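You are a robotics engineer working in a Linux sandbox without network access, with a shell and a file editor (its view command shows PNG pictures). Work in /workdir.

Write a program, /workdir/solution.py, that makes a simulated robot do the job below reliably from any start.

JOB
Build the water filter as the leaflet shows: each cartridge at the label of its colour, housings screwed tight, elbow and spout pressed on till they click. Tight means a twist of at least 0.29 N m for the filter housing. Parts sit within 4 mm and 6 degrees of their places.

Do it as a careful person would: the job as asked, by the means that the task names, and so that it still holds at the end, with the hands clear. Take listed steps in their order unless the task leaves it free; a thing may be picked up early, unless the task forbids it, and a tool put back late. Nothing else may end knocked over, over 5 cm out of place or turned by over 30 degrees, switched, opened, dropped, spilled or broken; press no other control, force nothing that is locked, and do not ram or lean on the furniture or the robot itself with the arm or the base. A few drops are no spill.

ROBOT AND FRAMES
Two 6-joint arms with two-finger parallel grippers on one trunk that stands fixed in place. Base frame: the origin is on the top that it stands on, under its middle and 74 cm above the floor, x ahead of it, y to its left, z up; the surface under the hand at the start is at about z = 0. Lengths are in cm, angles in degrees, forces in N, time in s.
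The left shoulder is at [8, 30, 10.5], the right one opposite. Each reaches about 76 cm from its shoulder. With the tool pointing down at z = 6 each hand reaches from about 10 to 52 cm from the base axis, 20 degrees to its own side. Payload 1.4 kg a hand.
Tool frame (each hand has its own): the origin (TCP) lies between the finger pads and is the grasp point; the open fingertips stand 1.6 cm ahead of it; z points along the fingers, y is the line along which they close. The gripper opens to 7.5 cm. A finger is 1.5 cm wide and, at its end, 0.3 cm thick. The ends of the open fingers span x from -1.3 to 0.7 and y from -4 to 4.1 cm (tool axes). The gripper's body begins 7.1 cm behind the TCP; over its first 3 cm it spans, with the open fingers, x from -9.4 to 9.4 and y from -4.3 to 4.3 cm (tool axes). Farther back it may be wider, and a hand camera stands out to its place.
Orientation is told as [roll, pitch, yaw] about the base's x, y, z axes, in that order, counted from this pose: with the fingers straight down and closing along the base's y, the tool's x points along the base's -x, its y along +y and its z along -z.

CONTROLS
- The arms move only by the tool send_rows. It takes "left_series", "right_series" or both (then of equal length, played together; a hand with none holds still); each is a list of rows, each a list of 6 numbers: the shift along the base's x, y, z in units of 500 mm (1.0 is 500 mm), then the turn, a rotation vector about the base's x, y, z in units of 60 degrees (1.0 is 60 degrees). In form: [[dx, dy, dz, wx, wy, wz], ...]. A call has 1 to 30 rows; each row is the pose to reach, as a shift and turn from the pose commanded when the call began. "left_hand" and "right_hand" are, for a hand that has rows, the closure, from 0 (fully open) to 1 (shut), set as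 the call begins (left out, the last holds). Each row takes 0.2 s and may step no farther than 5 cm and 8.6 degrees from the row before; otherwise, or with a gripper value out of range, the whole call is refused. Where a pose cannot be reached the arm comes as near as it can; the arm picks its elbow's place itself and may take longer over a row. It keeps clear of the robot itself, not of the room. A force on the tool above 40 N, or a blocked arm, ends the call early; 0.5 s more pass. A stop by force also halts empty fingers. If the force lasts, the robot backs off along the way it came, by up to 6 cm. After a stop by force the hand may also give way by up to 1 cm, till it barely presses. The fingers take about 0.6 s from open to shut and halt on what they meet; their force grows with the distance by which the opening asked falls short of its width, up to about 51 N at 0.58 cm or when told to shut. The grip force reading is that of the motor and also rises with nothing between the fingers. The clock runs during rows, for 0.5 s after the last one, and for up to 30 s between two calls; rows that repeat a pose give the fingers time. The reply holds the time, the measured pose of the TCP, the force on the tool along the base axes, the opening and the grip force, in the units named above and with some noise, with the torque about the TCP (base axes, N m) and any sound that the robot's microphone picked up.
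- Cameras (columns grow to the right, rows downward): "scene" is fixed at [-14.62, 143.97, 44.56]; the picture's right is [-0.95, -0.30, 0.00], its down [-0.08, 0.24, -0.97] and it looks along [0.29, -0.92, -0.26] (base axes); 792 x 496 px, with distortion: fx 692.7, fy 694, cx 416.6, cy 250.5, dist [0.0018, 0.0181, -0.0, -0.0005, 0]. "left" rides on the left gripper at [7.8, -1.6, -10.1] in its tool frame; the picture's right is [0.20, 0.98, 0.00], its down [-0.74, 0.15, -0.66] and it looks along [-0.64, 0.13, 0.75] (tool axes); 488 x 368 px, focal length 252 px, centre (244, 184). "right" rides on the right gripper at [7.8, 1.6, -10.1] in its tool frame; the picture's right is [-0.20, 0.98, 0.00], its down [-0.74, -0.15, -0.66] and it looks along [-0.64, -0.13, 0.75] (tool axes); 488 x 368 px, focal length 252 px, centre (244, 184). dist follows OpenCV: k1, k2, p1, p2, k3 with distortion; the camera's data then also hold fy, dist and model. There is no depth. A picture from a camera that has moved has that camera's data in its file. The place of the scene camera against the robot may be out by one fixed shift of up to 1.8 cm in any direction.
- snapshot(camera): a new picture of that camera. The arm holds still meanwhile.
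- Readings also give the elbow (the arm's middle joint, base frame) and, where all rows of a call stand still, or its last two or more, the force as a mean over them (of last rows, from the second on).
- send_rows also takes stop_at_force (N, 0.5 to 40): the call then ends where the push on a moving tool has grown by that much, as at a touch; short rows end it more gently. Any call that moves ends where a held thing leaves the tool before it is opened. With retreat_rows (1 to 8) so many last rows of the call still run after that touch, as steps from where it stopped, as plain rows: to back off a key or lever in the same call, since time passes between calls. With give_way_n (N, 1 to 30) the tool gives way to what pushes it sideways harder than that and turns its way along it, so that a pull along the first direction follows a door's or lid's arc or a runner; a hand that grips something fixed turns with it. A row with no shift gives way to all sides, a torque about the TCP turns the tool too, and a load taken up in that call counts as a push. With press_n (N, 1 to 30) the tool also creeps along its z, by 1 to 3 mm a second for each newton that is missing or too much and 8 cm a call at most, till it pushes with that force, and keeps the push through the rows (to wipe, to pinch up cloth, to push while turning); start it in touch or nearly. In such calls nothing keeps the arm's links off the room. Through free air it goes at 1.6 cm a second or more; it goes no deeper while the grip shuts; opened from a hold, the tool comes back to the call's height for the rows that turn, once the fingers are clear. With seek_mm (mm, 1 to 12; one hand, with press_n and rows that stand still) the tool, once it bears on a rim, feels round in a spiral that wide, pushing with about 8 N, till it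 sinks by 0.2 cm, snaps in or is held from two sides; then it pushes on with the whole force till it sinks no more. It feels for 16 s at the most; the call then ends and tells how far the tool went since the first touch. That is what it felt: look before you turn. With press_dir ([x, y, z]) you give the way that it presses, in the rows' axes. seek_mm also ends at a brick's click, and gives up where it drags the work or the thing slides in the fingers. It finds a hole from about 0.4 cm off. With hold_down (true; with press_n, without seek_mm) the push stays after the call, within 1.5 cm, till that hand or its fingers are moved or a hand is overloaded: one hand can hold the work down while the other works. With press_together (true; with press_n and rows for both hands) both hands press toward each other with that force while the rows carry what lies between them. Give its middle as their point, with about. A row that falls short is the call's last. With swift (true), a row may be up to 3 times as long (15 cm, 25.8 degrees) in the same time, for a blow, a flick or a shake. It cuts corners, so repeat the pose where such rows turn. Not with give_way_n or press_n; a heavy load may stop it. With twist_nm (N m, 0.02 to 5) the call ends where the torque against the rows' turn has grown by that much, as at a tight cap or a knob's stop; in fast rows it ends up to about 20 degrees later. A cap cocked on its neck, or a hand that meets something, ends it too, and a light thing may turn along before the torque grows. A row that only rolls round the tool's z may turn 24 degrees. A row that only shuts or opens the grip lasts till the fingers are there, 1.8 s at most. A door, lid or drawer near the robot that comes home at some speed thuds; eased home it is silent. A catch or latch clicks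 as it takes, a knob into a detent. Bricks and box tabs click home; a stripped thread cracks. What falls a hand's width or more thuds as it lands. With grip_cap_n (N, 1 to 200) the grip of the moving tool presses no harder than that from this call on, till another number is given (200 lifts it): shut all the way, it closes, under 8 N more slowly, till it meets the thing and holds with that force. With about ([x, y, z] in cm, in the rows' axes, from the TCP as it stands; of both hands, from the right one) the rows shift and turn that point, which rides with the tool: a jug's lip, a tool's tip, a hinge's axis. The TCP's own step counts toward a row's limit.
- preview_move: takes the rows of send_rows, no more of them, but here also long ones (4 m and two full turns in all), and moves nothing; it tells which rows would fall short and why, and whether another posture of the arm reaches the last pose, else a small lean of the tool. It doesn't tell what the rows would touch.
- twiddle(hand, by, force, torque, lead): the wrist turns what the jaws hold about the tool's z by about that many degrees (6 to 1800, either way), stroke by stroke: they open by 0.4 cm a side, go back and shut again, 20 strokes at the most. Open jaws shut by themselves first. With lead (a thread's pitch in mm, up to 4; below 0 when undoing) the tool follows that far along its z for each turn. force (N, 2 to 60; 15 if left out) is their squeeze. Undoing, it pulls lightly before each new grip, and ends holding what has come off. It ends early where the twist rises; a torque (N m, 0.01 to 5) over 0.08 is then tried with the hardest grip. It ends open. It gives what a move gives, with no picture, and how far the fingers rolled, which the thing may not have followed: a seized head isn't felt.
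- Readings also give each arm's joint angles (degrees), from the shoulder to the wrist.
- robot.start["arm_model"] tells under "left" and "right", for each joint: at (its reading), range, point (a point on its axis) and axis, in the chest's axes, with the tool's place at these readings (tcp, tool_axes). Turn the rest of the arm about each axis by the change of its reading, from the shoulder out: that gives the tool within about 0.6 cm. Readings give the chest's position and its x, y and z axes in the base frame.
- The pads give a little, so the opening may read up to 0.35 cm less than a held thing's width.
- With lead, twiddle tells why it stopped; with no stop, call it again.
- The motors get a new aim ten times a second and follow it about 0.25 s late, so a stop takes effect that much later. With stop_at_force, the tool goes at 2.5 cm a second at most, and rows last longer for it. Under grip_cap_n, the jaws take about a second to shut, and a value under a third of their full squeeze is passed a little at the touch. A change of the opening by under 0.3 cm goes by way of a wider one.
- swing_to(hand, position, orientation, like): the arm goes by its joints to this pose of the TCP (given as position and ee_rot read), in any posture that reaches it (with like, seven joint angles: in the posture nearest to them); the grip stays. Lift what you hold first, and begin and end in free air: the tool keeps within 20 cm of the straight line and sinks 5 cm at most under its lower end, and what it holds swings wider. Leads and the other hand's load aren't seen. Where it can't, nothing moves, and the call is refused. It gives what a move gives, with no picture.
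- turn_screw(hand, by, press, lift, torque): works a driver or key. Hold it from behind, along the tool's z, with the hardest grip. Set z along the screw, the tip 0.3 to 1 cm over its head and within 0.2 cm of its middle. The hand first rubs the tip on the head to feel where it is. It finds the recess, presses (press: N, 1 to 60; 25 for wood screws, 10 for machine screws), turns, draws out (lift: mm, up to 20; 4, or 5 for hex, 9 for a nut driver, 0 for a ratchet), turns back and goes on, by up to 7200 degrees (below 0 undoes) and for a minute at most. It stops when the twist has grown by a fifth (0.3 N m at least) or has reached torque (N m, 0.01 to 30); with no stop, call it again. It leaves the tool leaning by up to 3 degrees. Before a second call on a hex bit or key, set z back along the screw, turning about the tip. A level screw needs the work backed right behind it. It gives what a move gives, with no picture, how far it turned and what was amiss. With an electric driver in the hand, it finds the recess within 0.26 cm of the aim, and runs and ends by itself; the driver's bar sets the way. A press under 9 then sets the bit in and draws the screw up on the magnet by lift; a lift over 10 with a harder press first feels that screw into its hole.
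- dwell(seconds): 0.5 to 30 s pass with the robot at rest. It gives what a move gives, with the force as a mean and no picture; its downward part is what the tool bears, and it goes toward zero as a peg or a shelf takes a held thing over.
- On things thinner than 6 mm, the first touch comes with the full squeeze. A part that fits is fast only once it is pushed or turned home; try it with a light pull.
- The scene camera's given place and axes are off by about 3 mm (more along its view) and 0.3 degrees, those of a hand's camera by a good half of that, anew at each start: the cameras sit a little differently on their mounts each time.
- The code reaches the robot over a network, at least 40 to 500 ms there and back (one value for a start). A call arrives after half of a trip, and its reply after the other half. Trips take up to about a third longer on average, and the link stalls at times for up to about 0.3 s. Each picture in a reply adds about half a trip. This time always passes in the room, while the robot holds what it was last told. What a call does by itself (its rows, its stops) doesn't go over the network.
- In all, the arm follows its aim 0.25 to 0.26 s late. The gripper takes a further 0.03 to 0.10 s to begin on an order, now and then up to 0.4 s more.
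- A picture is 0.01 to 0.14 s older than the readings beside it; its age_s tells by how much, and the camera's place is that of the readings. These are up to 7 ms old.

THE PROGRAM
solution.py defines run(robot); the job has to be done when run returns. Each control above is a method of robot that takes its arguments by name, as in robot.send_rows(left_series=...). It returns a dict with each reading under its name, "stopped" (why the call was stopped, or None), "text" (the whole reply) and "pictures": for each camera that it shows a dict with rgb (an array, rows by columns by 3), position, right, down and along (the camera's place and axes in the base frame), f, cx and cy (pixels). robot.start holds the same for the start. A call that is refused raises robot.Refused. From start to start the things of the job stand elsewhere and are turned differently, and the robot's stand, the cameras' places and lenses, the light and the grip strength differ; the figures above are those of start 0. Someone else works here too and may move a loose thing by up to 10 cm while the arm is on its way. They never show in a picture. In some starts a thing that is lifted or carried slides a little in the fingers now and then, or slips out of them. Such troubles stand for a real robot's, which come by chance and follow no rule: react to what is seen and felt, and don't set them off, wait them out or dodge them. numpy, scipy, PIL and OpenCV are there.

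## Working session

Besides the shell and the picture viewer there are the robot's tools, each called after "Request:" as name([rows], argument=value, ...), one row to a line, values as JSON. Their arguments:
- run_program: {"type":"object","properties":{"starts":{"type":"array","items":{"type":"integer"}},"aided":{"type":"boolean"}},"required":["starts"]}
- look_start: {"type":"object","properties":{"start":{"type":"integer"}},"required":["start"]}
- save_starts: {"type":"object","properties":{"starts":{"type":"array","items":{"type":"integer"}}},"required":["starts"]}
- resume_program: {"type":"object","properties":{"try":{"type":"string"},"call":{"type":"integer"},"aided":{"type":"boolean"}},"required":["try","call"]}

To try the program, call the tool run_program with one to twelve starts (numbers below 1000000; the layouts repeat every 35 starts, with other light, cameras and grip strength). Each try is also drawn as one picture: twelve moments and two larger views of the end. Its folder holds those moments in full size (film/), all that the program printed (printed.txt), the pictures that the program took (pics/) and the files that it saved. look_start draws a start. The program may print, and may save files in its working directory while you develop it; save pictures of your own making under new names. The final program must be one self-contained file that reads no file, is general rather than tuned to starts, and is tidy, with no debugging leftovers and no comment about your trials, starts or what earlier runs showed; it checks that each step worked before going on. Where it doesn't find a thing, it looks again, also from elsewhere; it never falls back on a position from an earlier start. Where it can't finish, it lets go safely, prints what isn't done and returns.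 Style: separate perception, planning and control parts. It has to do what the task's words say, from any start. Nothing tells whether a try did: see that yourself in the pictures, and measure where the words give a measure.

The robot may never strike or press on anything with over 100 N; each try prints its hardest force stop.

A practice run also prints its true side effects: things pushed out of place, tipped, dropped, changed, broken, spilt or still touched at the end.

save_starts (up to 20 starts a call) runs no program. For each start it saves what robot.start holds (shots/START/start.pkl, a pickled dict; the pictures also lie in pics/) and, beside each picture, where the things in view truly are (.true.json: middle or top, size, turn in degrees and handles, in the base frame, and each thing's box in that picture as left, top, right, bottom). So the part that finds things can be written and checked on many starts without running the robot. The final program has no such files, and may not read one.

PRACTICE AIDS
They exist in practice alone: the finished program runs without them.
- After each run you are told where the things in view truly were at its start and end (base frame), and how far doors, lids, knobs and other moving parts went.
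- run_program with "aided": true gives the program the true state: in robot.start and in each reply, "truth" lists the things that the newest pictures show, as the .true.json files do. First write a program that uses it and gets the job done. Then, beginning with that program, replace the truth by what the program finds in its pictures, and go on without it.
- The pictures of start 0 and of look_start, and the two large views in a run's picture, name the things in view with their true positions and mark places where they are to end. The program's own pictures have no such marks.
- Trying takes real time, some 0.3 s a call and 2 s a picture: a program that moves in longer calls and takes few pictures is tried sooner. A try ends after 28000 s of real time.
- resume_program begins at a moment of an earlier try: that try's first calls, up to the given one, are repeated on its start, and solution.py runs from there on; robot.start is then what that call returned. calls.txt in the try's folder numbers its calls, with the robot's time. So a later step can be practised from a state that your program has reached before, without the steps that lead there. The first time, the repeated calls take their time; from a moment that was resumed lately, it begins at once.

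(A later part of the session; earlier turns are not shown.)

Request:
run_program(starts=[117,118,119,120,121,122,123,124,125,126,127,128])

```text
start 117: the program ran to its end; ended at 1272 s after 725 calls; force stops 0; side effects: none; picture: runs/025_start117/film.png
truly, at the start (base frame, cm): filter manifold middle [33.5, -14.0, 4.1], turned -90.0 degrees; housing seal middle [25.5, 9.5, 1.7], turned -90.0 degrees; cartridge washer middle [45.0, -6.5, 1.6], turned -90.0 degrees; cream filter cartridge middle [40.9, 26.3, 4.7], turned 86.0 degrees; centring cap middle [24.3, -30.3, 1.6], turned 176.0 degrees; housing seal middle [35.0, 9.5, 1.7], turned -90.0 degrees; cartridge washer middle [45.0, -14.0, 1.6], turned -90.0 degrees; black filter cartridge middle [50.8, 20.4, 4.7], turned -18.0 degrees; centring cap middle [18.2, -12.0, 1.3], turned -82.0 degrees; housing seal middle [44.5, 9.5, 1.7], turned -90.0 degrees; cartridge washer middle [45.0, -21.5, 1.6], turned -90.0 degrees; orange filter cartridge middle [32.8, 24.8, 4.7], turned 56.0 degrees; centring cap middle [10.4, -45.5, 0.9], turned -12.0 degrees; filter housing middle [25.7, -53.5, 6.4], turned 20.0 degrees; filter housing middle [30.3, -43.5, 6.4], turned 175.0 degrees; filter housing middle [48.1, -49.0, 6.4], turned 43.0 degrees
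truly, at the end (base frame, cm): filter manifold middle [33.5, -14.1, 4.1], turned -90.0 degrees; housing seal middle [33.5, -5.6, 4.1], turned -47.0 degrees; cream filter cartridge middle [33.5, -5.6, 10.1], turned 45.0 degrees; centring cap middle [33.5, -5.6, 14.3], turned -177.0 degrees; housing seal middle [33.5, -14.0, 4.1], turned -97.0 degrees; black filter cartridge middle [33.4, -14.1, 10.2], turned -59.0 degrees; centring cap middle [33.4, -22.5, 14.4], turned -86.0 degrees; housing seal middle [33.4, -22.5, 4.1], turned -104.0 degrees; orange filter cartridge middle [33.4, -22.4, 10.2], turned 14.0 degrees; centring cap middle [33.4, -14.1, 14.4], turned 38.0 degrees; filter housing middle [33.5, -22.5, 10.1], turned 87.0 degrees; filter housing middle [33.5, -5.7, 10.1], turned -130.0 degrees; filter housing middle [33.5, -14.1, 10.1], turned 86.0 degrees; inlet elbow middle [33.6, 0.8, 5.9], turned -98.0 degrees; swan-neck spout middle [31.4, -28.4, 10.6], turned -90.0 degrees

start 118: the program ran to its end; ended at 1543 s after 765 calls; force stops 0; side effects: none; picture: runs/025_start118/film.png
truly, at the start (base frame, cm): filter manifold middle [16.0, 6.9, 4.1], turned -96.0 degrees; housing seal middle [20.5, 29.5, 1.7], turned -90.0 degrees; cartridge washer middle [40.0, 13.5, 1.6], turned -90.0 degrees; cream filter cartridge middle [37.2, 45.1, 4.7], turned 90.0 degrees; centring cap middle [20.1, -19.6, 1.6], turned -78.0 degrees; housing seal middle [30.0, 29.5, 1.7], turned -90.0 degrees; cartridge washer middle [40.0, 6.0, 1.6], turned -90.0 degrees; black filter cartridge middle [43.7, 40.4, 4.7], turned -25.0 degrees; centring cap middle [39.4, -18.7, 1.6], turned 120.0 degrees; housing seal middle [39.5, 29.5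, 1.7], turned -90.0 degrees; cartridge washer middle [40.0, -1.5, 1.6], turned -90.0 degrees; centring cap middle [33.7, -33.3, 1.6], turned -105.0 degrees; filter housing middle [25.3, -33.0, 6.4], turned 47.0 degrees; filter housing middle [30.0, -24.0, 6.4], turned -90.0 degrees; filter housing middle [33.4, -7.1, 6.4], turned -168.0 degrees; inlet elbow middle [42.3, 22.7, 2.4], turned 92.0 degrees
truly, at the end (base frame, cm): filter manifold middle [14.5, 6.7, 3.9], turned -93.0 degrees; housing seal middle [14.1, -1.7, 3.9], turned -60.0 degrees; centring cap middle [14.0, 15.1, 14.1], turned -32.0 degrees; housing seal middle [14.5, 6.7, 3.9], turned -76.0 degrees; black filter cartridge middle [13.9, 6.7, 9.9], turned -96.0 degrees; centring cap middle [13.5, 6.7, 14.1], turned -159.0 degrees; housing seal middle [14.9, 15.2, 4.0], turned -66.0 degrees; orange filter cartridge middle [13.5, -1.7, 9.9], turned 70.0 degrees; centring cap middle [13.1, -1.7, 14.0], turned -152.0 degrees; filter housing middle [13.5, -1.7, 9.8], turned 157.0 degrees; filter housing middle [14.0, 6.7, 9.9], turned -21.0 degrees; filter housing middle [14.4, 15.1, 9.9], turned 162.0 degrees; inlet elbow middle [42.3, 22.6, 2.4], turned 92.0 degrees; swan-neck spout middle [45.1, 0.0, 7.1], turned 172.0 degrees

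start 119: the program ran to its end; ended at 1261 s after 690 calls; force stops 0; side effects: none; picture: runs/025_start119/film.png
truly, at the start (base frame, cm): filter manifold middle [33.5, 6.0, 4.1], turned -90.0 degrees; housing seal middle [25.5, 29.5, 1.7], turned -90.0 degrees; cartridge washer middle [45.0, 13.5, 1.6], turned -90.0 degrees; centring cap middle [40.1, -31.4, 1.6], turned 129.0 degrees; housing seal middle [35.0, 29.5, 1.7], turned -90.0 degrees; cartridge washer middle [45.0, 6.0, 1.6], turned -90.0 degrees; black filter cartridge middle [50.0, 52.5, 1.9], turned -6.0 degrees; centring cap middle [14.0, -7.1, 0.9], turned 67.0 degrees; housing seal middle [44.5, 29.5, 1.7], turned -90.0 degrees; cartridge washer middle [45.0, -1.5, 1.6], turned -90.0 degrees; orange filter cartridge middle [13.1, 23.4, 4.0], turned -160.0 degrees; centring cap middle [24.6, -1.3, 1.6], turned 93.0 degrees; filter housing middle [23.5, -21.0, 6.4], turned 127.0 degrees; filter housing middle [33.8, -19.4, 6.4], turned 88.0 degrees; filter housing middle [46.4, -17.2, 6.4], turned 51.0 degrees; inlet elbow middle [48.7, 21.1, 2.4], turned -108.0 degrees
truly, at the end (base frame, cm): filter manifold middle [33.5, 6.0, 4.1], turned -90.0 degrees; housing seal middle [33.4, 6.0, 4.1], turned 101.0 degrees; cream filter cartridge middle [33.5, 14.3, 10.1], turned -132.0 degrees; centring cap middle [33.4, 14.3, 14.3], turned -178.0 degrees; housing seal middle [33.5, 14.4, 4.1], turned -129.0 degrees; black filter cartridge middle [33.5, 5.9, 10.2], turned 49.0 degrees; centring cap middle [33.5, 6.0, 14.4], turned 21.0 degrees; housing seal middle [33.5, -2.4, 4.1], turned 86.0 degrees; orange filter cartridge middle [33.5, -2.5, 10.2], turned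 87.0 degrees; centring cap middle [33.5, -2.4, 14.4], turned 130.0 degrees; filter housing middle [33.5, -2.4, 10.1], turned 167.0 degrees; filter housing middle [33.5, 6.0, 10.1], turned 86.0 degrees; filter housing middle [33.5, 14.4, 10.1], turned 50.0 degrees; inlet elbow middle [33.5, 20.8, 5.9], turned -92.0 degrees; swan-neck spout middle [31.4, -8.3, 10.6], turned -91.0 degrees

start 120: the program ran to its end; ended at 1261 s after 648 calls; force stops 0; side effects: none; picture: runs/025_start120/film.png
truly, at the start (base frame, cm): filter manifold middle [28.5, 16.0, 4.1], turned -90.0 degrees; housing seal middle [20.5, 39.5, 1.7], turned -90.0 degrees; cartridge washer middle [40.0, 23.5, 1.6], turned -90.0 degrees; cream filter cartridge middle [24.5, 53.2, 4.7], turned 91.0 degrees; centring cap middle [15.3, 1.1, 1.6], turned 44.0 degrees; housing seal middle [30.0, 39.5, 1.7], turned -90.0 degrees; cartridge washer middle [40.0, 16.0, 1.6], turned -90.0 degrees; black filter cartridge middle [46.2, 62.3, 1.9], turned 161.0 degrees; centring cap middle [46.3, -17.3, 1.6], turned 114.0 degrees; housing seal middle [39.5, 39.5, 1.7], turned -90.0 degrees; cartridge washer middle [40.0, 8.5, 1.6], turned -90.0 degrees; orange filter cartridge middle [27.5, 64.7, 4.0], turned 107.0 degrees; centring cap middle [19.1, 11.4, 1.6], turned 13.0 degrees; filter housing middle [11.9, -11.6, 6.1], turned 128.0 degrees; filter housing middle [28.6, -21.8, 6.4], turned 92.0 degrees; filter housing middle [30.4, -13.3, 6.4], turned -67.0 degrees
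truly, at the end (base frame, cm): filter manifold middle [28.5, 16.0, 4.1], turned -90.0 degrees; housing seal middle [28.5, 7.7, 4.1], turned -172.0 degrees; cream filter cartridge middle [28.5, 24.4, 10.1], turned 23.0 degrees; centring cap middle [28.4, 16.0, 14.4], turned 56.0 degrees; housing seal middle [28.5, 24.5, 4.1], turned -126.0 degrees; black filter cartridge middle [28.4, 16.1, 10.2], turned -64.0 degrees; centring cap middle [28.4, 7.6, 14.4], turned 164.0 degrees; housing seal middle [28.5, 16.1, 4.1], turned -146.0 degrees; orange filter cartridge middle [28.5, 7.7, 10.2], turned -11.0 degrees; centring cap middle [28.4, 24.4, 14.3], turned 32.0 degrees; filter housing middle [28.5, 16.0, 10.1], turned -157.0 degrees; filter housing middle [28.5, 7.6, 10.1], turned 118.0 degrees; filter housing middle [28.5, 24.4, 10.1], turned -23.0 degrees; inlet elbow middle [28.5, 30.9, 5.9], turned -91.0 degrees; swan-neck spout middle [26.4, 1.8, 10.6], turned -91.0 degrees

start 121: the program ran to its end; ended at 1267 s after 648 calls; force stops 0; side effects: none; picture: runs/025_start121/film.png
truly, at the start (base frame, cm): filter manifold middle [28.5, 6.0, 4.1], turned -90.0 degrees; housing seal middle [20.5, 29.5, 1.7], turned -90.0 degrees; cartridge washer middle [40.0, 13.5, 1.6], turned -90.0 degrees; cream filter cartridge middle [26.1, 38.1, 4.7], turned -31.0 degrees; centring cap middle [12.5, 3.9, 0.9], turned 142.0 degrees; housing seal middle [30.0, 29.5, 1.7], turned -90.0 degrees; cartridge washer middle [40.0, 6.0, 1.6], turned -90.0 degrees; black filter cartridge middle [41.5, 37.3, 4.7], turned -118.0 degrees; centring cap middle [17.7, 14.8, 1.6], turned -25.0 degrees; housing seal middle [39.5, 29.5, 1.7], turned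 -90.0 degrees; cartridge washer middle [40.0, -1.5, 1.6], turned -90.0 degrees; centring cap middle [40.9, -25.1, 1.6], turned 174.0 degrees; filter housing middle [11.4, -18.3, 5.7], turned -21.0 degrees; filter housing middle [30.1, -16.8, 6.4], turned 91.0 degrees; filter housing middle [32.2, -33.3, 6.4], turned -67.0 degrees; inlet elbow middle [40.5, 21.1, 2.4], turned -90.0 degrees
truly, at the end (base frame, cm): filter manifold middle [28.5, 6.0, 4.1], turned -90.0 degrees; housing seal middle [28.6, 6.0, 4.1], turned -171.0 degrees; cream filter cartridge middle [28.5, 14.4, 10.1], turned -76.0 degrees; centring cap middle [28.5, -2.3, 14.4], turned 154.0 degrees; housing seal middle [28.6, 14.4, 4.1], turned -107.0 degrees; black filter cartridge middle [28.5, 6.1, 10.2], turned -175.0 degrees; centring cap middle [28.6, 14.4, 14.3], turned -52.0 degrees; housing seal middle [28.6, -2.4, 4.1], turned 178.0 degrees; orange filter cartridge middle [28.5, -2.4, 10.2], turned 97.0 degrees; centring cap middle [28.5, 6.1, 14.4], turned -143.0 degrees; filter housing middle [28.5, -2.4, 10.1], turned 8.0 degrees; filter housing middle [28.5, 14.4, 10.1], turned 103.0 degrees; filter housing middle [28.5, 6.0, 10.1], turned -1.0 degrees; inlet elbow middle [28.6, 20.9, 5.9], turned -90.0 degrees; swan-neck spout middle [26.4, -8.3, 10.6], turned -90.0 degrees

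start 122: the program ran to its end; ended at 1190 s after 650 calls; force stops 0; side effects: none; picture: runs/025_start122/film.png
truly, at the start (base frame, cm): filter manifold middle [33.5, -14.0, 4.1], turned -90.0 degrees; housing seal middle [25.5, 9.5, 1.7], turned -90.0 degrees; cartridge washer middle [45.0, -6.5, 1.6], turned -90.0 degrees; cream filter cartridge middle [25.8, 22.0, 4.7], turned 169.0 degrees; centring cap middle [37.1, -52.7, 1.6], turned 88.0 degrees; housing seal middle [35.0, 9.5, 1.7], turned -90.0 degrees; cartridge washer middle [45.0, -14.0, 1.6], turned -90.0 degrees; black filter cartridge middle [36.2, 25.2, 4.7], turned -62.0 degrees; centring cap middle [12.8, -18.3, 0.9], turned -29.0 degrees; housing seal middle [44.5, 9.5, 1.7], turned -90.0 degrees; cartridge washer middle [45.0, -21.5, 1.6], turned -90.0 degrees; orange filter cartridge middle [12.2, -2.1, 4.0], turned -6.0 degrees; centring cap middle [45.0, -40.3, 1.6], turned -145.0 degrees; filter housing middle [13.7, -48.3, 5.7], turned -116.0 degrees; filter housing middle [33.5, -44.2, 6.4], turned -114.0 degrees; filter housing middle [45.0, -48.1, 6.4], turned 94.0 degrees
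truly, at the end (base frame, cm): filter manifold middle [33.5, -14.0, 4.1], turned -90.0 degrees; housing seal middle [33.5, -5.6, 4.1], turned -48.0 degrees; cream filter cartridge middle [33.5, -5.6, 10.1], turned 109.0 degrees; centring cap middle [33.4, -14.0, 14.4], turned -140.0 degrees; housing seal middle [33.5, -14.0, 4.1], turned -100.0 degrees; black filter cartridge middle [33.5, -14.0, 10.2], turned -121.0 degrees; centring cap middle [33.5, -5.6, 14.3], turned -145.0 degrees; housing seal middle [33.5, -22.5, 4.1], turned -102.0 degrees; orange filter cartridge middle [33.4, -22.5, 10.2], turned -62.0 degrees; centring cap middle [33.5, -22.4, 14.4], turned 163.0 degrees; filter housing middle [33.5, -22.4, 10.1], turned -21.0 degrees; filter housing middle [33.5, -5.6, 10.1], turned -47.0 degrees; filter housing middle [33.5, -14.0, 10.1], turned 142.0 degrees; inlet elbow middle [33.5, 0.8, 5.9], turned -88.0 degrees; swan-neck spout middle [31.4, -28.3, 10.6], turned -91.0 degrees

start 123: the program ran to its end; ended at 1344 s after 782 calls; force stops 0; side effects: none; picture: runs/025_start123/film.png
truly, at the start (base frame, cm): filter manifold middle [33.5, -14.0, 4.1], turned -90.0 degrees; housing seal middle [25.5, 9.5, 1.7], turned -90.0 degrees; cartridge washer middle [45.0, -6.5, 1.6], turned -90.0 degrees; cream filter cartridge middle [32.0, 25.2, 4.7], turned -33.0 degrees; centring cap middle [21.8, -31.0, 1.6], turned -1.0 degrees; housing seal middle [35.0, 9.5, 1.7], turned -90.0 degrees; cartridge washer middle [45.0, -14.0, 1.6], turned -90.0 degrees; black filter cartridge middle [42.5, 21.7, 4.7], turned 103.0 degrees; centring cap middle [13.6, -13.4, 0.9], turned 37.0 degrees; housing seal middle [44.5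, 9.5, 1.7], turned -90.0 degrees; cartridge washer middle [45.0, -21.5, 1.6], turned -90.0 degrees; orange filter cartridge middle [14.5, 22.7, 1.9], turned 85.0 degrees; centring cap middle [13.5, -41.7, 0.9], turned -31.0 degrees; filter housing middle [28.6, -52.7, 6.4], turned -59.0 degrees; filter housing middle [38.2, -44.9, 6.4], turned 86.0 degrees; filter housing middle [54.9, -42.1, 5.7], turned 175.0 degrees
truly, at the end (base frame, cm): filter manifold middle [33.5, -14.0, 4.1], turned -90.0 degrees; housing seal middle [33.5, -5.6, 4.1], turned -35.0 degrees; cream filter cartridge middle [33.5, -5.5, 10.1], turned -79.0 degrees; centring cap middle [33.5, -22.3, 14.4], turned -3.0 degrees; housing seal middle [33.5, -14.0, 4.1], turned -105.0 degrees; black filter cartridge middle [33.5, -14.0, 10.2], turned 31.0 degrees; centring cap middle [33.5, -13.9, 14.4], turned 82.0 degrees; housing seal middle [33.4, -22.4, 4.1], turned -8.0 degrees; orange filter cartridge middle [33.5, -22.3, 10.2], turned 24.0 degrees; centring cap middle [33.5, -5.6, 14.3], turned -8.0 degrees; filter housing middle [33.5, -14.0, 10.1], turned -38.0 degrees; filter housing middle [33.5, -22.4, 10.1], turned 117.0 degrees; filter housing middle [33.5, -5.6, 10.1], turned -171.0 degrees; inlet elbow middle [33.5, 0.9, 5.9], turned -88.0 degrees; swan-neck spout middle [31.4, -28.3, 10.6], turned -90.0 degrees

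start 124: the program ran to its end; ended at 1208 s after 707 calls; force stops 0; side effects: none; picture: runs/025_start124/film.png
truly, at the start (base frame, cm): filter manifold middle [33.5, 11.0, 4.1], turned -90.0 degrees; housing seal middle [25.5, 34.5, 1.7], turned -90.0 degrees; cartridge washer middle [45.0, 18.5, 1.6], turned -90.0 degrees; cream filter cartridge middle [37.3, 41.7, 4.7], turned 70.0 degrees; centring cap middle [10.5, -3.0, 0.9], turned -38.0 degrees; housing seal middle [35.0, 34.5, 1.7], turned -90.0 degrees; cartridge washer middle [45.0, 11.0, 1.6], turned -90.0 degrees; black filter cartridge middle [47.2, 42.7, 4.7], turned -173.0 degrees; centring cap middle [22.4, 2.8, 1.6], turned 144.0 degrees; housing seal middle [44.5, 34.5, 1.7], turned -90.0 degrees; cartridge washer middle [45.0, 3.5, 1.6], turned -90.0 degrees; centring cap middle [42.4, -27.2, 1.6], turned 165.0 degrees; filter housing middle [20.5, -20.2, 6.4], turned 20.0 degrees; filter housing middle [32.5, -25.4, 6.4], turned -145.0 degrees; filter housing middle [47.2, -19.1, 6.4], turned 167.0 degrees; inlet elbow middle [50.5, 26.1, 2.4], turned -95.0 degrees
truly, at the end (base frame, cm): filter manifold middle [33.5, 11.0, 4.1], turned -90.0 degrees; housing seal middle [33.5, 19.4, 4.1], turned -124.0 degrees; cream filter cartridge middle [33.5, 19.4, 10.1], turned 20.0 degrees; centring cap middle [33.4, 11.0, 14.4], turned 107.0 degrees; housing seal middle [33.4, 2.7, 4.1], turned -172.0 degrees; black filter cartridge middle [33.4, 11.0, 10.2], turned 143.0 degrees; centring cap middle [33.4, 19.4, 14.3], turned -174.0 degrees; housing seal middle [33.4, 11.0, 4.1], turned -85.0 degrees; orange filter cartridge middle [33.4, 2.7, 10.2], turned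 113.0 degrees; centring cap middle [33.5, 2.7, 14.4], turned 157.0 degrees; filter housing middle [33.5, 19.4, 10.1], turned 72.0 degrees; filter housing middle [33.5, 11.0, 10.1], turned -97.0 degrees; filter housing middle [33.5, 2.6, 10.1], turned -169.0 degrees; inlet elbow middle [33.5, 25.9, 5.9], turned -90.0 degrees; swan-neck spout middle [31.4, -3.3, 10.6], turned -90.0 degrees

start 125: the program ran to its end; ended at 1200 s after 743 calls; force stops 0; side effects: none; picture: runs/025_start125/film.png
truly, at the start (base frame, cm): filter manifold middle [30.9, 17.8, 4.1], turned 89.0 degrees; housing seal middle [25.5, 39.5, 1.7], turned -90.0 degrees; cartridge washer middle [45.0, 23.5, 1.6], turned -90.0 degrees; cream filter cartridge middle [29.1, 63.9, 4.0], turned -113.0 degrees; centring cap middle [20.2, 7.2, 1.6], turned -165.0 degrees; housing seal middle [35.0, 39.5, 1.7], turned -90.0 degrees; cartridge washer middle [45.0, 16.0, 1.6], turned -90.0 degrees; black filter cartridge middle [47.5, 50.1, 4.7], turned -116.0 degrees; centring cap middle [11.2, -2.4, 0.9], turned -136.0 degrees; housing seal middle [44.5, 39.5, 1.7], turned -90.0 degrees; cartridge washer middle [45.0, 8.5, 1.6], turned -90.0 degrees; orange filter cartridge middle [20.9, 54.6, 4.7], turned 70.0 degrees; centring cap middle [40.8, -23.5, 1.6], turned 120.0 degrees; filter housing middle [25.2, -19.2, 6.4], turned -77.0 degrees; filter housing middle [43.6, -10.7, 6.4], turned 138.0 degrees; filter housing middle [61.6, -10.4, 5.7], turned -167.0 degrees
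truly, at the end (base frame, cm): filter manifold middle [30.9, 17.9, 4.1], turned 89.0 degrees; housing seal middle [31.0, 17.9, 4.1], turned -147.0 degrees; cream filter cartridge middle [30.7, 9.5, 10.1], turned 159.0 degrees; centring cap middle [30.7, 9.5, 14.3], turned -143.0 degrees; housing seal middle [30.7, 9.5, 4.1], turned -136.0 degrees; black filter cartridge middle [30.9, 17.9, 10.2], turned -171.0 degrees; centring cap middle [30.9, 17.9, 14.4], turned -99.0 degrees; housing seal middle [31.2, 26.3, 4.1], turned -98.0 degrees; orange filter cartridge middle [31.2, 26.3, 10.2], turned 1.0 degrees; centring cap middle [31.2, 26.3, 14.4], turned 165.0 degrees; filter housing middle [30.7, 9.5, 10.1], turned -54.0 degrees; filter housing middle [30.9, 17.9, 10.1], turned 152.0 degrees; filter housing middle [31.1, 26.3, 10.1], turned -87.0 degrees; inlet elbow middle [30.6, 3.0, 5.9], turned 88.0 degrees; swan-neck spout middle [33.3, 32.1, 10.6], turned 88.0 degrees

start 126: the program ran to its end; ended at 1535 s after 873 calls; force stops 0; side effects: none; picture: runs/025_start126/film.png
truly, at the start (base frame, cm): filter manifold middle [28.5, 11.0, 4.1], turned -90.0 degrees; housing seal middle [20.5, 34.5, 1.7], turned -90.0 degrees; cartridge washer middle [40.0, 18.5, 1.6], turned -90.0 degrees; cream filter cartridge middle [36.6, 58.7, 1.9], turned 0.0 degrees; centring cap middle [16.4, 7.1, 1.6], turned 86.0 degrees; housing seal middle [30.0, 34.5, 1.7], turned -90.0 degrees; cartridge washer middle [40.0, 11.0, 1.6], turned -90.0 degrees; black filter cartridge middle [52.0, 39.1, 1.9], turned 95.0 degrees; centring cap middle [43.0, -28.1, 1.6], turned 20.0 degrees; housing seal middle [39.5, 34.5, 1.7], turned -90.0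 degrees; cartridge washer middle [40.0, 3.5, 1.6], turned -90.0 degrees; orange filter cartridge middle [28.5, 57.4, 1.9], turned -2.0 degrees; centring cap middle [18.8, -2.5, 1.6], turned 60.0 degrees; filter housing middle [13.2, -21.3, 6.2], turned -82.0 degrees; filter housing middle [23.4, -22.0, 6.4], turned -65.0 degrees; filter housing middle [41.8, -17.6, 6.4], turned -55.0 degrees
truly, at the end (base frame, cm): filter manifold middle [28.5, 11.0, 4.1], turned -90.0 degrees; housing seal middle [28.6, 2.6, 4.1], turned 46.0 degrees; cream filter cartridge middle [28.4, 19.3, 10.1], turned -77.0 degrees; centring cap middle [28.5, 11.1, 14.4], turned 145.0 degrees; housing seal middle [28.5, 19.4, 4.1], turned -128.0 degrees; black filter cartridge middle [28.5, 11.0, 10.2], turned 69.0 degrees; centring cap middle [28.5, 2.6, 14.4], turned 102.0 degrees; housing seal middle [28.5, 11.0, 4.1], turned -141.0 degrees; orange filter cartridge middle [28.6, 2.6, 10.2], turned 34.0 degrees; centring cap middle [28.4, 19.3, 14.3], turned 104.0 degrees; filter housing middle [28.5, 2.6, 10.1], turned -61.0 degrees; filter housing middle [28.5, 11.0, 10.1], turned -40.0 degrees; filter housing middle [28.5, 19.4, 10.1], turned -45.0 degrees; inlet elbow middle [28.5, 25.8, 5.9], turned -90.0 degrees; swan-neck spout middle [41.3, -3.1, 7.1], turned -92.0 degrees

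start 127: the program ran to its end; ended at 1448 s after 820 calls; force stops 0; side effects: none; picture: runs/025_start127/film.png
truly, at the start (base frame, cm): filter manifold middle [25.1, 16.3, 4.1], turned 85.0 degrees; housing seal middle [25.5, 39.5, 1.7], turned -90.0 degrees; cartridge washer middle [45.0, 23.5, 1.6], turned -90.0 degrees; centring cap middle [27.4, -5.9, 1.6], turned -23.0 degrees; housing seal middle [35.0, 39.5, 1.7], turned -90.0 degrees; cartridge washer middle [45.0, 16.0, 1.6], turned -90.0 degrees; black filter cartridge middle [40.5, 48.1, 4.7], turned 96.0 degrees; centring cap middle [11.5, -0.3, 0.9], turned -3.0 degrees; housing seal middle [44.5, 39.5, 1.7], turned -90.0 degrees; cartridge washer middle [45.0, 8.5, 1.6], turned -90.0 degrees; orange filter cartridge middle [16.1, 39.0, 4.0], turned 173.0 degrees; centring cap middle [47.8, -5.8, 1.6], turned -128.0 degrees; filter housing middle [27.2, -20.8, 6.4], turned 21.0 degrees; filter housing middle [37.2, -13.8, 6.4], turned -176.0 degrees; filter housing middle [46.6, -18.6, 6.4], turned -37.0 degrees; inlet elbow middle [46.8, 28.3, 2.4], turned -67.0 degrees
truly, at the end (base frame, cm): filter manifold middle [25.1, 16.4, 4.1], turned 85.0 degrees; housing seal middle [25.2, 16.4, 4.1], turned -143.0 degrees; cream filter cartridge middle [24.4, 8.0, 10.1], turned -86.0 degrees; centring cap middle [24.4, 8.1, 14.3], turned -14.0 degrees; housing seal middle [25.8, 24.7, 4.1], turned -76.0 degrees; black filter cartridge middle [25.2, 16.3, 10.2], turned 79.0 degrees; centring cap middle [25.1, 16.4, 14.4], turned 32.0 degrees; housing seal middle [24.5, 8.0, 4.1], turned 177.0 degrees; orange filter cartridge middle [25.9, 24.8, 10.2], turned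 119.0 degrees; centring cap middle [25.9, 24.7, 14.4], turned -85.0 degrees; filter housing middle [25.9, 24.7, 10.1], turned 28.0 degrees; filter housing middle [25.1, 16.4, 10.1], turned -110.0 degrees; filter housing middle [24.4, 8.0, 10.1], turned 0.0 degrees; inlet elbow middle [23.9, 1.6, 5.9], turned 85.0 degrees; swan-neck spout middle [28.4, 30.4, 10.6], turned 85.0 degrees

start 128: the program ran to its end; ended at 1126 s after 671 calls; force stops 0; side effects: none; picture: runs/025_start128/film.png
truly, at the start (base frame, cm): filter manifold middle [33.5, 16.0, 4.1], turned -90.0 degrees; housing seal middle [25.5, 39.5, 1.7], turned -90.0 degrees; cartridge washer middle [45.0, 23.5, 1.6], turned -90.0 degrees; cream filter cartridge middle [36.4, 54.4, 4.7], turned -179.0 degrees; centring cap middle [29.8, -18.7, 1.6], turned 138.0 degrees; housing seal middle [35.0, 39.5, 1.7], turned -90.0 degrees; cartridge washer middle [45.0, 16.0, 1.6], turned -90.0 degrees; black filter cartridge middle [48.0, 52.2, 4.7], turned 164.0 degrees; centring cap middle [22.9, 14.0, 1.6], turned 81.0 degrees; housing seal middle [44.5, 39.5, 1.7], turned -90.0 degrees; cartridge washer middle [45.0, 8.5, 1.6], turned -90.0 degrees; orange filter cartridge middle [28.2, 48.9, 4.7], turned 164.0 degrees; centring cap middle [56.9, -9.6, 0.9], turned -157.0 degrees; filter housing middle [22.5, -21.6, 6.4], turned -89.0 degrees; filter housing middle [34.4, -6.1, 6.4], turned 93.0 degrees; filter housing middle [42.8, -15.1, 6.4], turned -40.0 degrees
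truly, at the end (base frame, cm): filter manifold middle [33.5, 16.0, 4.1], turned -90.0 degrees; housing seal middle [33.5, 7.6, 4.1], turned -110.0 degrees; cream filter cartridge middle [33.5, 24.4, 10.1], turned 136.0 degrees; centring cap middle [33.5, 7.7, 14.4], turned -99.0 degrees; housing seal middle [33.5, 24.4, 4.1], turned -123.0 degrees; black filter cartridge middle [33.4, 16.0, 10.2], turned 112.0 degrees; centring cap middle [33.5, 24.4, 14.3], turned 113.0 degrees; housing seal middle [33.5, 16.0, 4.1], turned -123.0 degrees; orange filter cartridge middle [33.5, 7.7, 10.2], turned 71.0 degrees; centring cap middle [33.5, 16.0, 14.4], turned -159.0 degrees; filter housing middle [33.5, 16.0, 10.1], turned -66.0 degrees; filter housing middle [33.5, 24.4, 10.1], turned 124.0 degrees; filter housing middle [33.5, 7.6, 10.1], turned 0.0 degrees; inlet elbow middle [33.5, 30.9, 5.9], turned -90.0 degrees; swan-neck spout middle [31.4, 1.8, 10.6], turned -91.0 degrees
```

```bash
cd /workdir && ./summ 025; grep -c leant runs/025_*/log.txt | tr '\n' ' '; for s in 117 118 126; do grep -n "MOVE \(elbow\|spout\)\|ADVANCE \(elbow\|spout\)" runs/025_start$s/log.txt | cut -c1-130 | head -8; done
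```

```text
== runs/025_start117 182 pics; END cpu 53    mem 247 MB wall 44 | misses:  14 elbow 
   The filter is built. @1221
== runs/025_start118 220 pics; END cpu 66    mem 241 MB wall 46 | misses:  1 cap 
   no way is found to mount the elbow. @914,937,959,984,1007,1029,1051,1074,1096,1121
   Giving up no way is found to mount the elbow @1122
   Not done: elbow at IN, spout at OUT. @1124
== runs/025_start119 171 pics; END cpu 54    mem 255 MB wall 43 | misses: 
   the left arm was stopped in row 5 (left hand): the held thing left the tool; the commanded pose is now the measured one. @102
   The filter is built. @1185
== runs/025_start120 170 pics; END cpu 54    mem 257 MB wall 40 | misses: 
   The filter is built. @1075
== runs/025_start121 170 pics; END cpu 48    mem 255 MB wall 40 | misses:  1 washer 
   The filter is built. @1127
== runs/025_start122 168 pics; END cpu 53    mem 257 MB wall 41 | misses:  3 elbow 
   The filter is built. @1098
== runs/025_start123 197 pics; END cpu 59    mem 247 MB wall 44 | misses:  1 cap 3 elbow 1 seal 
   the seal has slid in the fingers. @183
   the right arm was stopped in row 4 (right hand): the held thing left the tool; the commanded pose is now the measured one. @185
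   the black cartridge doesn't sit in the fingers as it seemed to. @451
   The filter is built. @1304
== runs/025_start124 183 pics; END cpu 64    mem 264 MB wall 40 | misses:  1 seal 
   the elbow isn't in the fingers. @961
   the elbow isn't where it was. @970,990
   The filter is built. @1210
== runs/025_start125 190 pics; END cpu 59    mem 260 MB wall 41 | misses:  9 cap 4 elbow 
   The filter is built. @1263
== runs/025_start126 219 pics; END cpu 104    mem 258 MB wall 49 | misses: 
   the left arm was stopped in row 12 (left hand): the held thing left the tool; the commanded pose is now the measured one. @151
   the seal isn't in the fingers. @196
   the seal isn't where it was. @205
   the seal has slid in the fingers. @267
   the left arm was stopped in row 5 (left hand): the held thing left the tool; the commanded pose is now the measured one. @269
   the right arm was stopped in row 3 (right hand): the held thing left the tool; the commanded pose is now the measured one. @314
   the right arm was stopped in row 19 (right hand): the arm was blocked (upper arm on something outside); the commanded pose is  @332
   the right arm was stopped in row 5 (right hand): the arm was blocked (upper arm on something outside); the commanded pose is n @335
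   the left arm was stopped in row 10 (left hand): the held thing left the tool; the commanded pose is now the measured one. @481
   the right arm was stopped in row 9 (right hand): the held thing left the tool; the commanded pose is now the measured one. @1418
   Giving up the right arm was stopped in row 9 (right hand): the held thing left the tool; the commanded pose is now the measured one @1419
   Not done: spout at OUT. @1423
== runs/025_start127 216 pics; END cpu 79    mem 378 MB wall 44 | misses:  6 elbow 2 washer 
   the washer isn't in the fingers. @370
   The filter is built. @1326
== runs/025_start128 172 pics; END cpu 52    mem 259 MB wall 38 | misses:  1 spout 
   The filter is built. @1157
runs/025_start117/log.txt:0 runs/025_start118/log.txt:0 runs/025_start119/log.txt:0 runs/025_start120/log.txt:0 runs/025_start121/log.txt:0 runs/025_start122/log.txt:0 runs/025_start123/log.txt:0 runs/025_start124/log.txt:0 runs/025_start125/log.txt:0 runs/025_start126/log.txt:4 runs/025_start127/log.txt:0 runs/025_start128/log.txt:0 926:=== ADVANCE elbow 1 call 560 cpu 42
928:MOVE elbow left tilt 30 cost 4.3 [48.29 -0.92  2.41] -> [32.  14.   0.7] None
951:=== ADVANCE elbow 1 call 577 cpu 44
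953:MOVE elbow left tilt 40 cost 5.9 [32.25 13.51  2.4 ] -> [33.76  0.28  4.25] IN
1133:=== ADVANCE spout 1 call 694 cpu 50
1135:MOVE spout right tilt 10 cost 0.9 [ 47.02 -28.53   7.09] -> [ 33.66 -28.09   4.29] OUT
891:=== ADVANCE elbow 1 call 573 cpu 39
915:=== ADVANCE elbow 1 call 593 cpu 42
938:=== ADVANCE elbow 1 call 612 cpu 45
960:=== ADVANCE elbow 1 call 630 cpu 47
985:=== ADVANCE elbow 1 call 651 cpu 50
1008:=== ADVANCE elbow 1 call 670 cpu 53
1030:=== ADVANCE elbow 1 call 688 cpu 56
1052:=== ADVANCE elbow 1 call 706 cpu 59
1328:=== ADVANCE elbow 1 call 814 cpu 99
1330:MOVE elbow left tilt 45 cost 6.1 [39.68 23.23  2.45] -> [34.  38.   0.7] None
1354:=== ADVANCE elbow 1 call 832 cpu 102
1356:MOVE elbow left tilt -20 cost 4.5 [34.34 37.93  2.55] -> [28.97 25.32  4.16] IN
1398:=== ADVANCE spout 1 call 857 cpu 104
1400:MOVE spout right tilt 20 cost 6.3 [42.35 -3.61  7.11] -> [28.8  -3.23  4.21] OUT
```

```bash
cd /workdir && W=200 ./ll 025_start126 250 275; echo ...; W=330 ./ll 025_start126 296 345
```

```text
#178 t342 l n2 [29.18,3.97,7.74] F [-1.3,0.8,-0.2] w 5.64 7.3 
#179s fit seal sup 0.80 n 76 moved [ 0.53 0.78 -0.63] turn 0.8 tilt 0.9
 fit manifold sup 0.87 n 246 moved [0.03 0.08 0.02] turn 0.4 tilt 0.3
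#180 t344 l n3 [28.91,3.71,7.75] F [-1.2,3.6,-1.0] w 5.64 6.8 
#181 t345 l n2 [28.77,3.45,7.74] F [-0.8,3.3,-0.9] w 5.64 6.4 
#182s fit seal sup 0.87 n 84 moved [ 0.08 0.13 -0.11] turn 0.8 tilt 0.7
 fit manifold sup 0.88 n 253 moved [-0.08 -0.06 0.01] turn 0.1 tilt 0.2
 rel before [-0.34 0.17 1.93] [0. 0.]
#183 t346 l n3 S15 [28.75,3.38,7.47] F [1.7,0.1,3.2] w 5.64 7.5 
#184 t348 l n3 S15 [28.75,3.28,7.1] F [0.2,-0.5,4.4] w 5.64 7.8 
#185s fit seal sup 0.55 n 53 moved [0.01 0.03 0.02] turn 17.6 tilt 16.9
#186 t349 l n4 [28.68,3.22,8.59] F [0.2,3.2,-2.1] w 5.64 7.0 
#187s fit seal sup 0.70 n 67 moved [-0.05 -0.07 0.04] turn 0.5 tilt 17.1
PRINT Trying again: the seal has slid in the fingers.
#188 t351 l n19 [29.62,2.01,12.79] F [1.0,-1.8,1.3] w 4.63 0.0 stopped in row 5 (left hand): the held thing left the tool; CM
PRINT Trying again: the left arm was stopped in row 5 (left hand): the held thing left the tool; CM.
#189 t352 l n3 {left_hand: 0.01} [29.49,2.06,12.78] F [-0.5,1.9,-0.7] w 7.42 0.2 
#190 t354 l n5 [29.39,-0.25,14.75] F [-1.4,3.3,-2.4] w 7.42 0.0 
=== ADVANCE seal 1 call 190 cpu 60
 mem 258 MB wall 9
#191 t357 l n14 {left_hand: 0.96} [17.88,5.24,22.85] F [0.7,-1.2,1.0] w 2.53 0.1 
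#192s
...
#207 t388 r n4 [29.11,2.49,8.14] F [-2.2,-2.5,-1.3] w 5.59 7.8 
#208s fit seal sup 0.92 n 88 moved [-0.56 0.21 0.05] turn 4.7 tilt 22.9
#209 t391 r n16 [29.05,2.96,8.12] F [2.0,2.7,0.0] w 5.59 7.1 
#210 t395 r n16 [28.75,3.54,8.36] F [3.7,4.5,1.3] w 5.59 8.0 
#211s fit seal sup 0.81 n 78 moved [-0.03 -0.02 0.01] turn 0.1 tilt 0.5
 fit manifold sup 0.84 n 289 moved [-0.13 -0.2 0.06] turn 0.3 tilt 0.2
#212 t397 r n3 [28.76,3.28,7.81] F [1.1,2.8,0.3] w 5.59 7.6 
#213s fit seal sup 0.74 n 71 moved [ 0.04 0.02 -0.02] turn 0.2 tilt 0.2
 fit manifold sup 0.86 n 287 moved [ 0.11 -0.13 0.06] turn 0.5 tilt 0.5
 rel before [-0.07 -0.08 2.09] [0. 0.]
#214 t398 r n4 S15 [28.88,3.32,7.41] F [1.2,2.0,1.0] w 5.59 7.1 
#215 t400 r n3 S15 [28.85,3.38,6.86] F [0.0,0.6,2.4] w 5.58 5.7 
#216s fit seal sup 0.35 n 23 moved [0.17 0.06 0.06] turn 1.6 tilt 2.1
#217 t401 r n4 [28.57,3.47,7.3] F [-1.0,-1.7,-1.4] w 4.87 5.1 stopped in row 3 (right hand): the held thing left the tool; CM
PRINT Trying again: the right arm was stopped in row 3 (right hand): the held thing left the tool; CM.
#218 t402 r n3 {right_hand: 0.01} [28.57,3.51,7.25] F [-0.2,-1.3,0.4] w 7.35 0.1 
#219 t404 r n5 [26.59,1.18,11.25] F [1.1,-1.0,-1.0] w 7.35 0.0 
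=== ADVANCE seal 1 call 219 cpu 63
 mem 258 MB wall 10
#220 t408 r n19 [28.86,-29.96,56.26] F [-0.1,0.3,0.2] w 7.35 0.1 
#221 t412 l n18 {left_hand: 0.96} [18.11,17.37,22.5] F [-0.2,0.0,-1.6] w 0.4 0.1 
#222s
#223 t417 l n18 {left_hand: 0.96} [30.48,10.65,24.25] F [-3.0,1.1,-4.4] w 0.4 0.0 
#224s
#225 t422 l n26 {left_hand: 0.96} [24.61,-2.37,25.82] F [0.7,-0.1,1.5] w 0.4 0.1 
#226s fit manifold sup 0.82 n 668 moved [-0.1 0.12 -0.07] turn 0.4 tilt 0.3
 fit seal sup 0.88 n 153 moved [0.02 0.14 0.98] turn 14.5 tilt 14.1
 SITS seal False [ -0.14 0.02 0.98 -12.1 -8. -0.01]
MOVE seal right tilt 20 cost 3.1 [28.78 2.72 5.19] -> [28.65 2.64 3.84] station 3
#227 t429 l n21 [29.05,30.1,56.52] F [0.1,2.5,3.4] w 0.4 0.1 
#228 t434 r n21 {right_hand: 0.01} [34.09,7.73,19.59] F [-2.8,-2.7,-1.7] w 7.35 0.1 the right upper arm leant on something,up to 60 N | hardest press of base,trunk or arm so far: 53 N | stops so far: 1 | stopped in row 19 (right hand): the arm was blocked (upper arm on something outside); CM
PRINT Trying again: the right arm was stopped in row 19 (right hand): the arm was blocked (upper arm on something outside); CM.
#229 t435 r n3 {right_hand: 0.01} [34.2,7.81,19.68] F [-1.8,-1.5,-1.8] w 7.35 0.1 the right upper arm leant on something,up to 25 N | hardest press of base,trunk or arm so far: 53 N | stops so far: 1
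#230 t436 r n5 [33.57,7.26,21.6] F [0.3,1.6,1.5] w 7.35 0.0 the right upper arm leant on something,up to 39 N | hardest press of base,trunk or arm so far: 53 N | stops so far: 2 | stopped in row 5 (right hand): the arm was blocked (upper arm on something outside); CM
PRINT Trying again: the right arm was stopped in row 5 (right hand): the arm was blocked (upper arm on something outside); CM.
=== ADVANCE seal 1 call 230 cpu 65
 mem 258 MB wall 11
MOVE seal left tilt -0 cost 6.0 [28.78 2.72 5.19] -> [28.65 2.64 3.84] station 3
#231 t441 r n18 [28.6,-30.08,56.33] F [-1.0,2.4,0.5] w 7.35 0.0 the right upper arm leant on something,up to 5 N | hardest press of base,trunk or arm so far: 53 N | stops so far: 2
#232 t446 l n27 {left_hand: 0.01} [31.14,4.31,13.91] F [4.1,-3.9,2.5] w 7.38 0.1 hardest press of base,trunk or arm so far: 53 N | stops so far: 2
#233s fit seal sup 0.91 n 88 moved [0.04 0.04 0.07] turn 0.7 tilt 18.4
#234 t448 l n5 [30.09,3.81,10.37] F [-0.7,0.3,0.5] w 7.38 0.2 hardest press of base,trunk or arm so far: 53 N | stops so far: 2
#235s fit seal sup 0.89 n 86 moved [-0.02 0.03 0.02] turn 0.6 tilt 18.5
```

```bash
cd /workdir && grep -n "fit manifold" runs/025_start118/log.txt | sed 's/.*moved//; s/turn.*at//' | awk '{print $0}' | tr -d '[]' | awk '{printf "%.1f ",$4}'; echo; grep -n "ADVANCE housing\|MOVE housing" runs/025_start118/log.txt | cut -c1-120; sed -n 1,35p src/b_arm.py; sed -n 160,195p src/b_arm.py
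```

```text
16.1 16.1 16.1 16.0 16.1 16.1 16.1 16.1 16.1 16.2 16.1 16.1 16.0 16.1 16.1 16.1 16.1 16.0 16.1 16.0 16.0 16.0 16.0 16.0 16.1 16.1 16.2 16.1 16.1 16.1 16.1 16.0 16.1 16.1 16.1 16.0 16.1 16.1 16.1 16.1 16.1 15.9 16.0 16.0 16.1 16.1 16.1 16.2 16.2 16.0 16.0 16.1 16.2 15.9 16.0 16.0 15.9 15.9 16.1 16.0 16.1 15.9 15.6 15.7 15.8 15.8 15.7 15.7 14.6 14.5 14.5 14.6 14.5 14.4 14.5 14.5 14.5 14.5 14.5 
553:=== ADVANCE housing 3 call 337 cpu 31
555:MOVE housing left tilt 35 cost 2.5 [33.35 -7.16  6.41] -> [17.04 15.08  5.33] station 1
601:=== ADVANCE housing 3 call 366 cpu 33
656:=== ADVANCE housing 2 call 415 cpu 34
658:MOVE housing right tilt 35 cost 2.5 [ 29.99 -24.06   6.41] -> [15.93  6.85  5.08] station 2
734:=== ADVANCE housing 2 call 445 cpu 35
789:=== ADVANCE housing 1 call 494 cpu 36
791:MOVE housing right tilt 24 cost 2.1 [ 25.26 -33.08   6.41] -> [14.76 -1.52  5.05] station 3
837:=== ADVANCE housing 1 call 525 cpu 38
from a_geometry import *
# ======================================================================================
# The robot's body
# ======================================================================================

SIDES = {"left": 1.0, "right": -1.0}
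DOWN = np.diag([-1.0, 1.0, -1.0, 1.0])  # the tool with its fingers straight down
FULL_OPENING = 7.5

# Sections of a finger in the tool frame: z, least x, greatest x, thickness.
FINGER = ((1.6, -0.6, 0.7, 0.2), (-1.4, -2.6, 0.75, 0.65), (-5.2, -5.3, 0.8, 2.3), (-7.0, -9.4, 0.8, 2.3))
# A finger's outline as its camera sees it, with y counted from its pad: down the inner edge and up the outer one.
FINGER_OUTLINE = np.array([[-4.43, 0, -4.5], [-3.54, 0, -2.5], [-1.59, 0, 0.3], [-0.5, 0, 1.48], [0.56, 0, 1.48],
                           [0.56, 0.24, 1.48], [0.75, 0.31, 0.3], [0.75, 0.5, -0.8], [0.75, 0.68, -1.6],
                           [0.75, 2.11, -5.0]])


def camera_mount(side):
    """The pose of a hand's camera in its tool frame."""
    s = SIDES[side]
    right, along = np.array([0.2032 * s, 0.9791, 0.0]), np.array([-0.6425, 0.1333 * s, 0.7546])
    return frame(right, np.cross(along, right), along, [7.77, -1.6 * s, -10.13])


def gripper_pieces(side, opening, ways=(-1, 1)):
    """The gripper, with its fingers on these sides of y, as convex clouds of points in the tool frame."""
    half, s = opening / 2, SIDES[side]
    pieces = [grid((-9.0, 0.2), (-4.3, 4.3), (-7.0, -9.0)),
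              grid((-1.0, 0.7), (s * (half - 3.6), s * half), (-6.4, -7.1))]
    for way in ways:
        sections = [grid((low, high), (way * half, way * (half + thick)), [z]) for z, low, high, thick in FINGER]
        pieces += [np.vstack(pair) for pair in itertools.pairwise(sections)]
    return pieces


        frames = self.chain(joints)
        return post(5.8, -self.LINKS[1, 2], 0).distance(place_of(inverse(frames[1]) @ frames[5] @ shift(self.camera)))

    def solids(self, joints):
        """The arm without its gripper."""
        frames = self.frames(joints)
        solids = []
        for link, start, end, radius in self.limbs:
            extra = 0.7 * radius * unit(np.subtract(end, start))
            solids.append(rod(start - extra, end + extra, radius).moved(frames[link]))
        return solids

    def gripper(self, before_load=False):
        """The gripper's pieces, or only those that can come between its camera and what it holds."""
        ways = [way for way in (-1, 1) if not before_load or way * self.mount[1, 3] > self.opening / 2 - 0.1]
        return [carry(self.pose, piece) for piece in gripper_pieces(self.side, self.opening, ways)]


def stand_solids(arms):
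    """What never moves of the robot: the camera mast and the arms' feet."""
    solids = [post(5.3, 0, 4), post(4.5, 0, 10), rod([0, 0, 8], [-16.5, 0, 56], 2.8)]
    for arm in arms:
        foot = shift(arm.base * [1, 1, 0])
        solids += [block([-3.7, -10, 0], [3.7, 10, 0.3]).moved(foot), post(4.6, 0, 8).moved(foot),
                   post(5.6, 7, 15).moved(foot)]
    return solids


def guarded_solids(arm, arms):
    """The zones round the arms' feet into which the robot refuses to take an arm, going by its motors' readings."""
    solids = []
    for each in arms:
        more = 0.1 if each is arm else 0.8
        plate = block([-3.8 - more, -10.5 - more, -5], [3.8 + more, 10.5 + more, 5.5 + more], 3.5 + more)
        solids += [solid.moved(shift(each.base * [1, 1, 0])) for solid in (plate, post(5.8 + more, 0, 12.3 + more))]
    return solids
```

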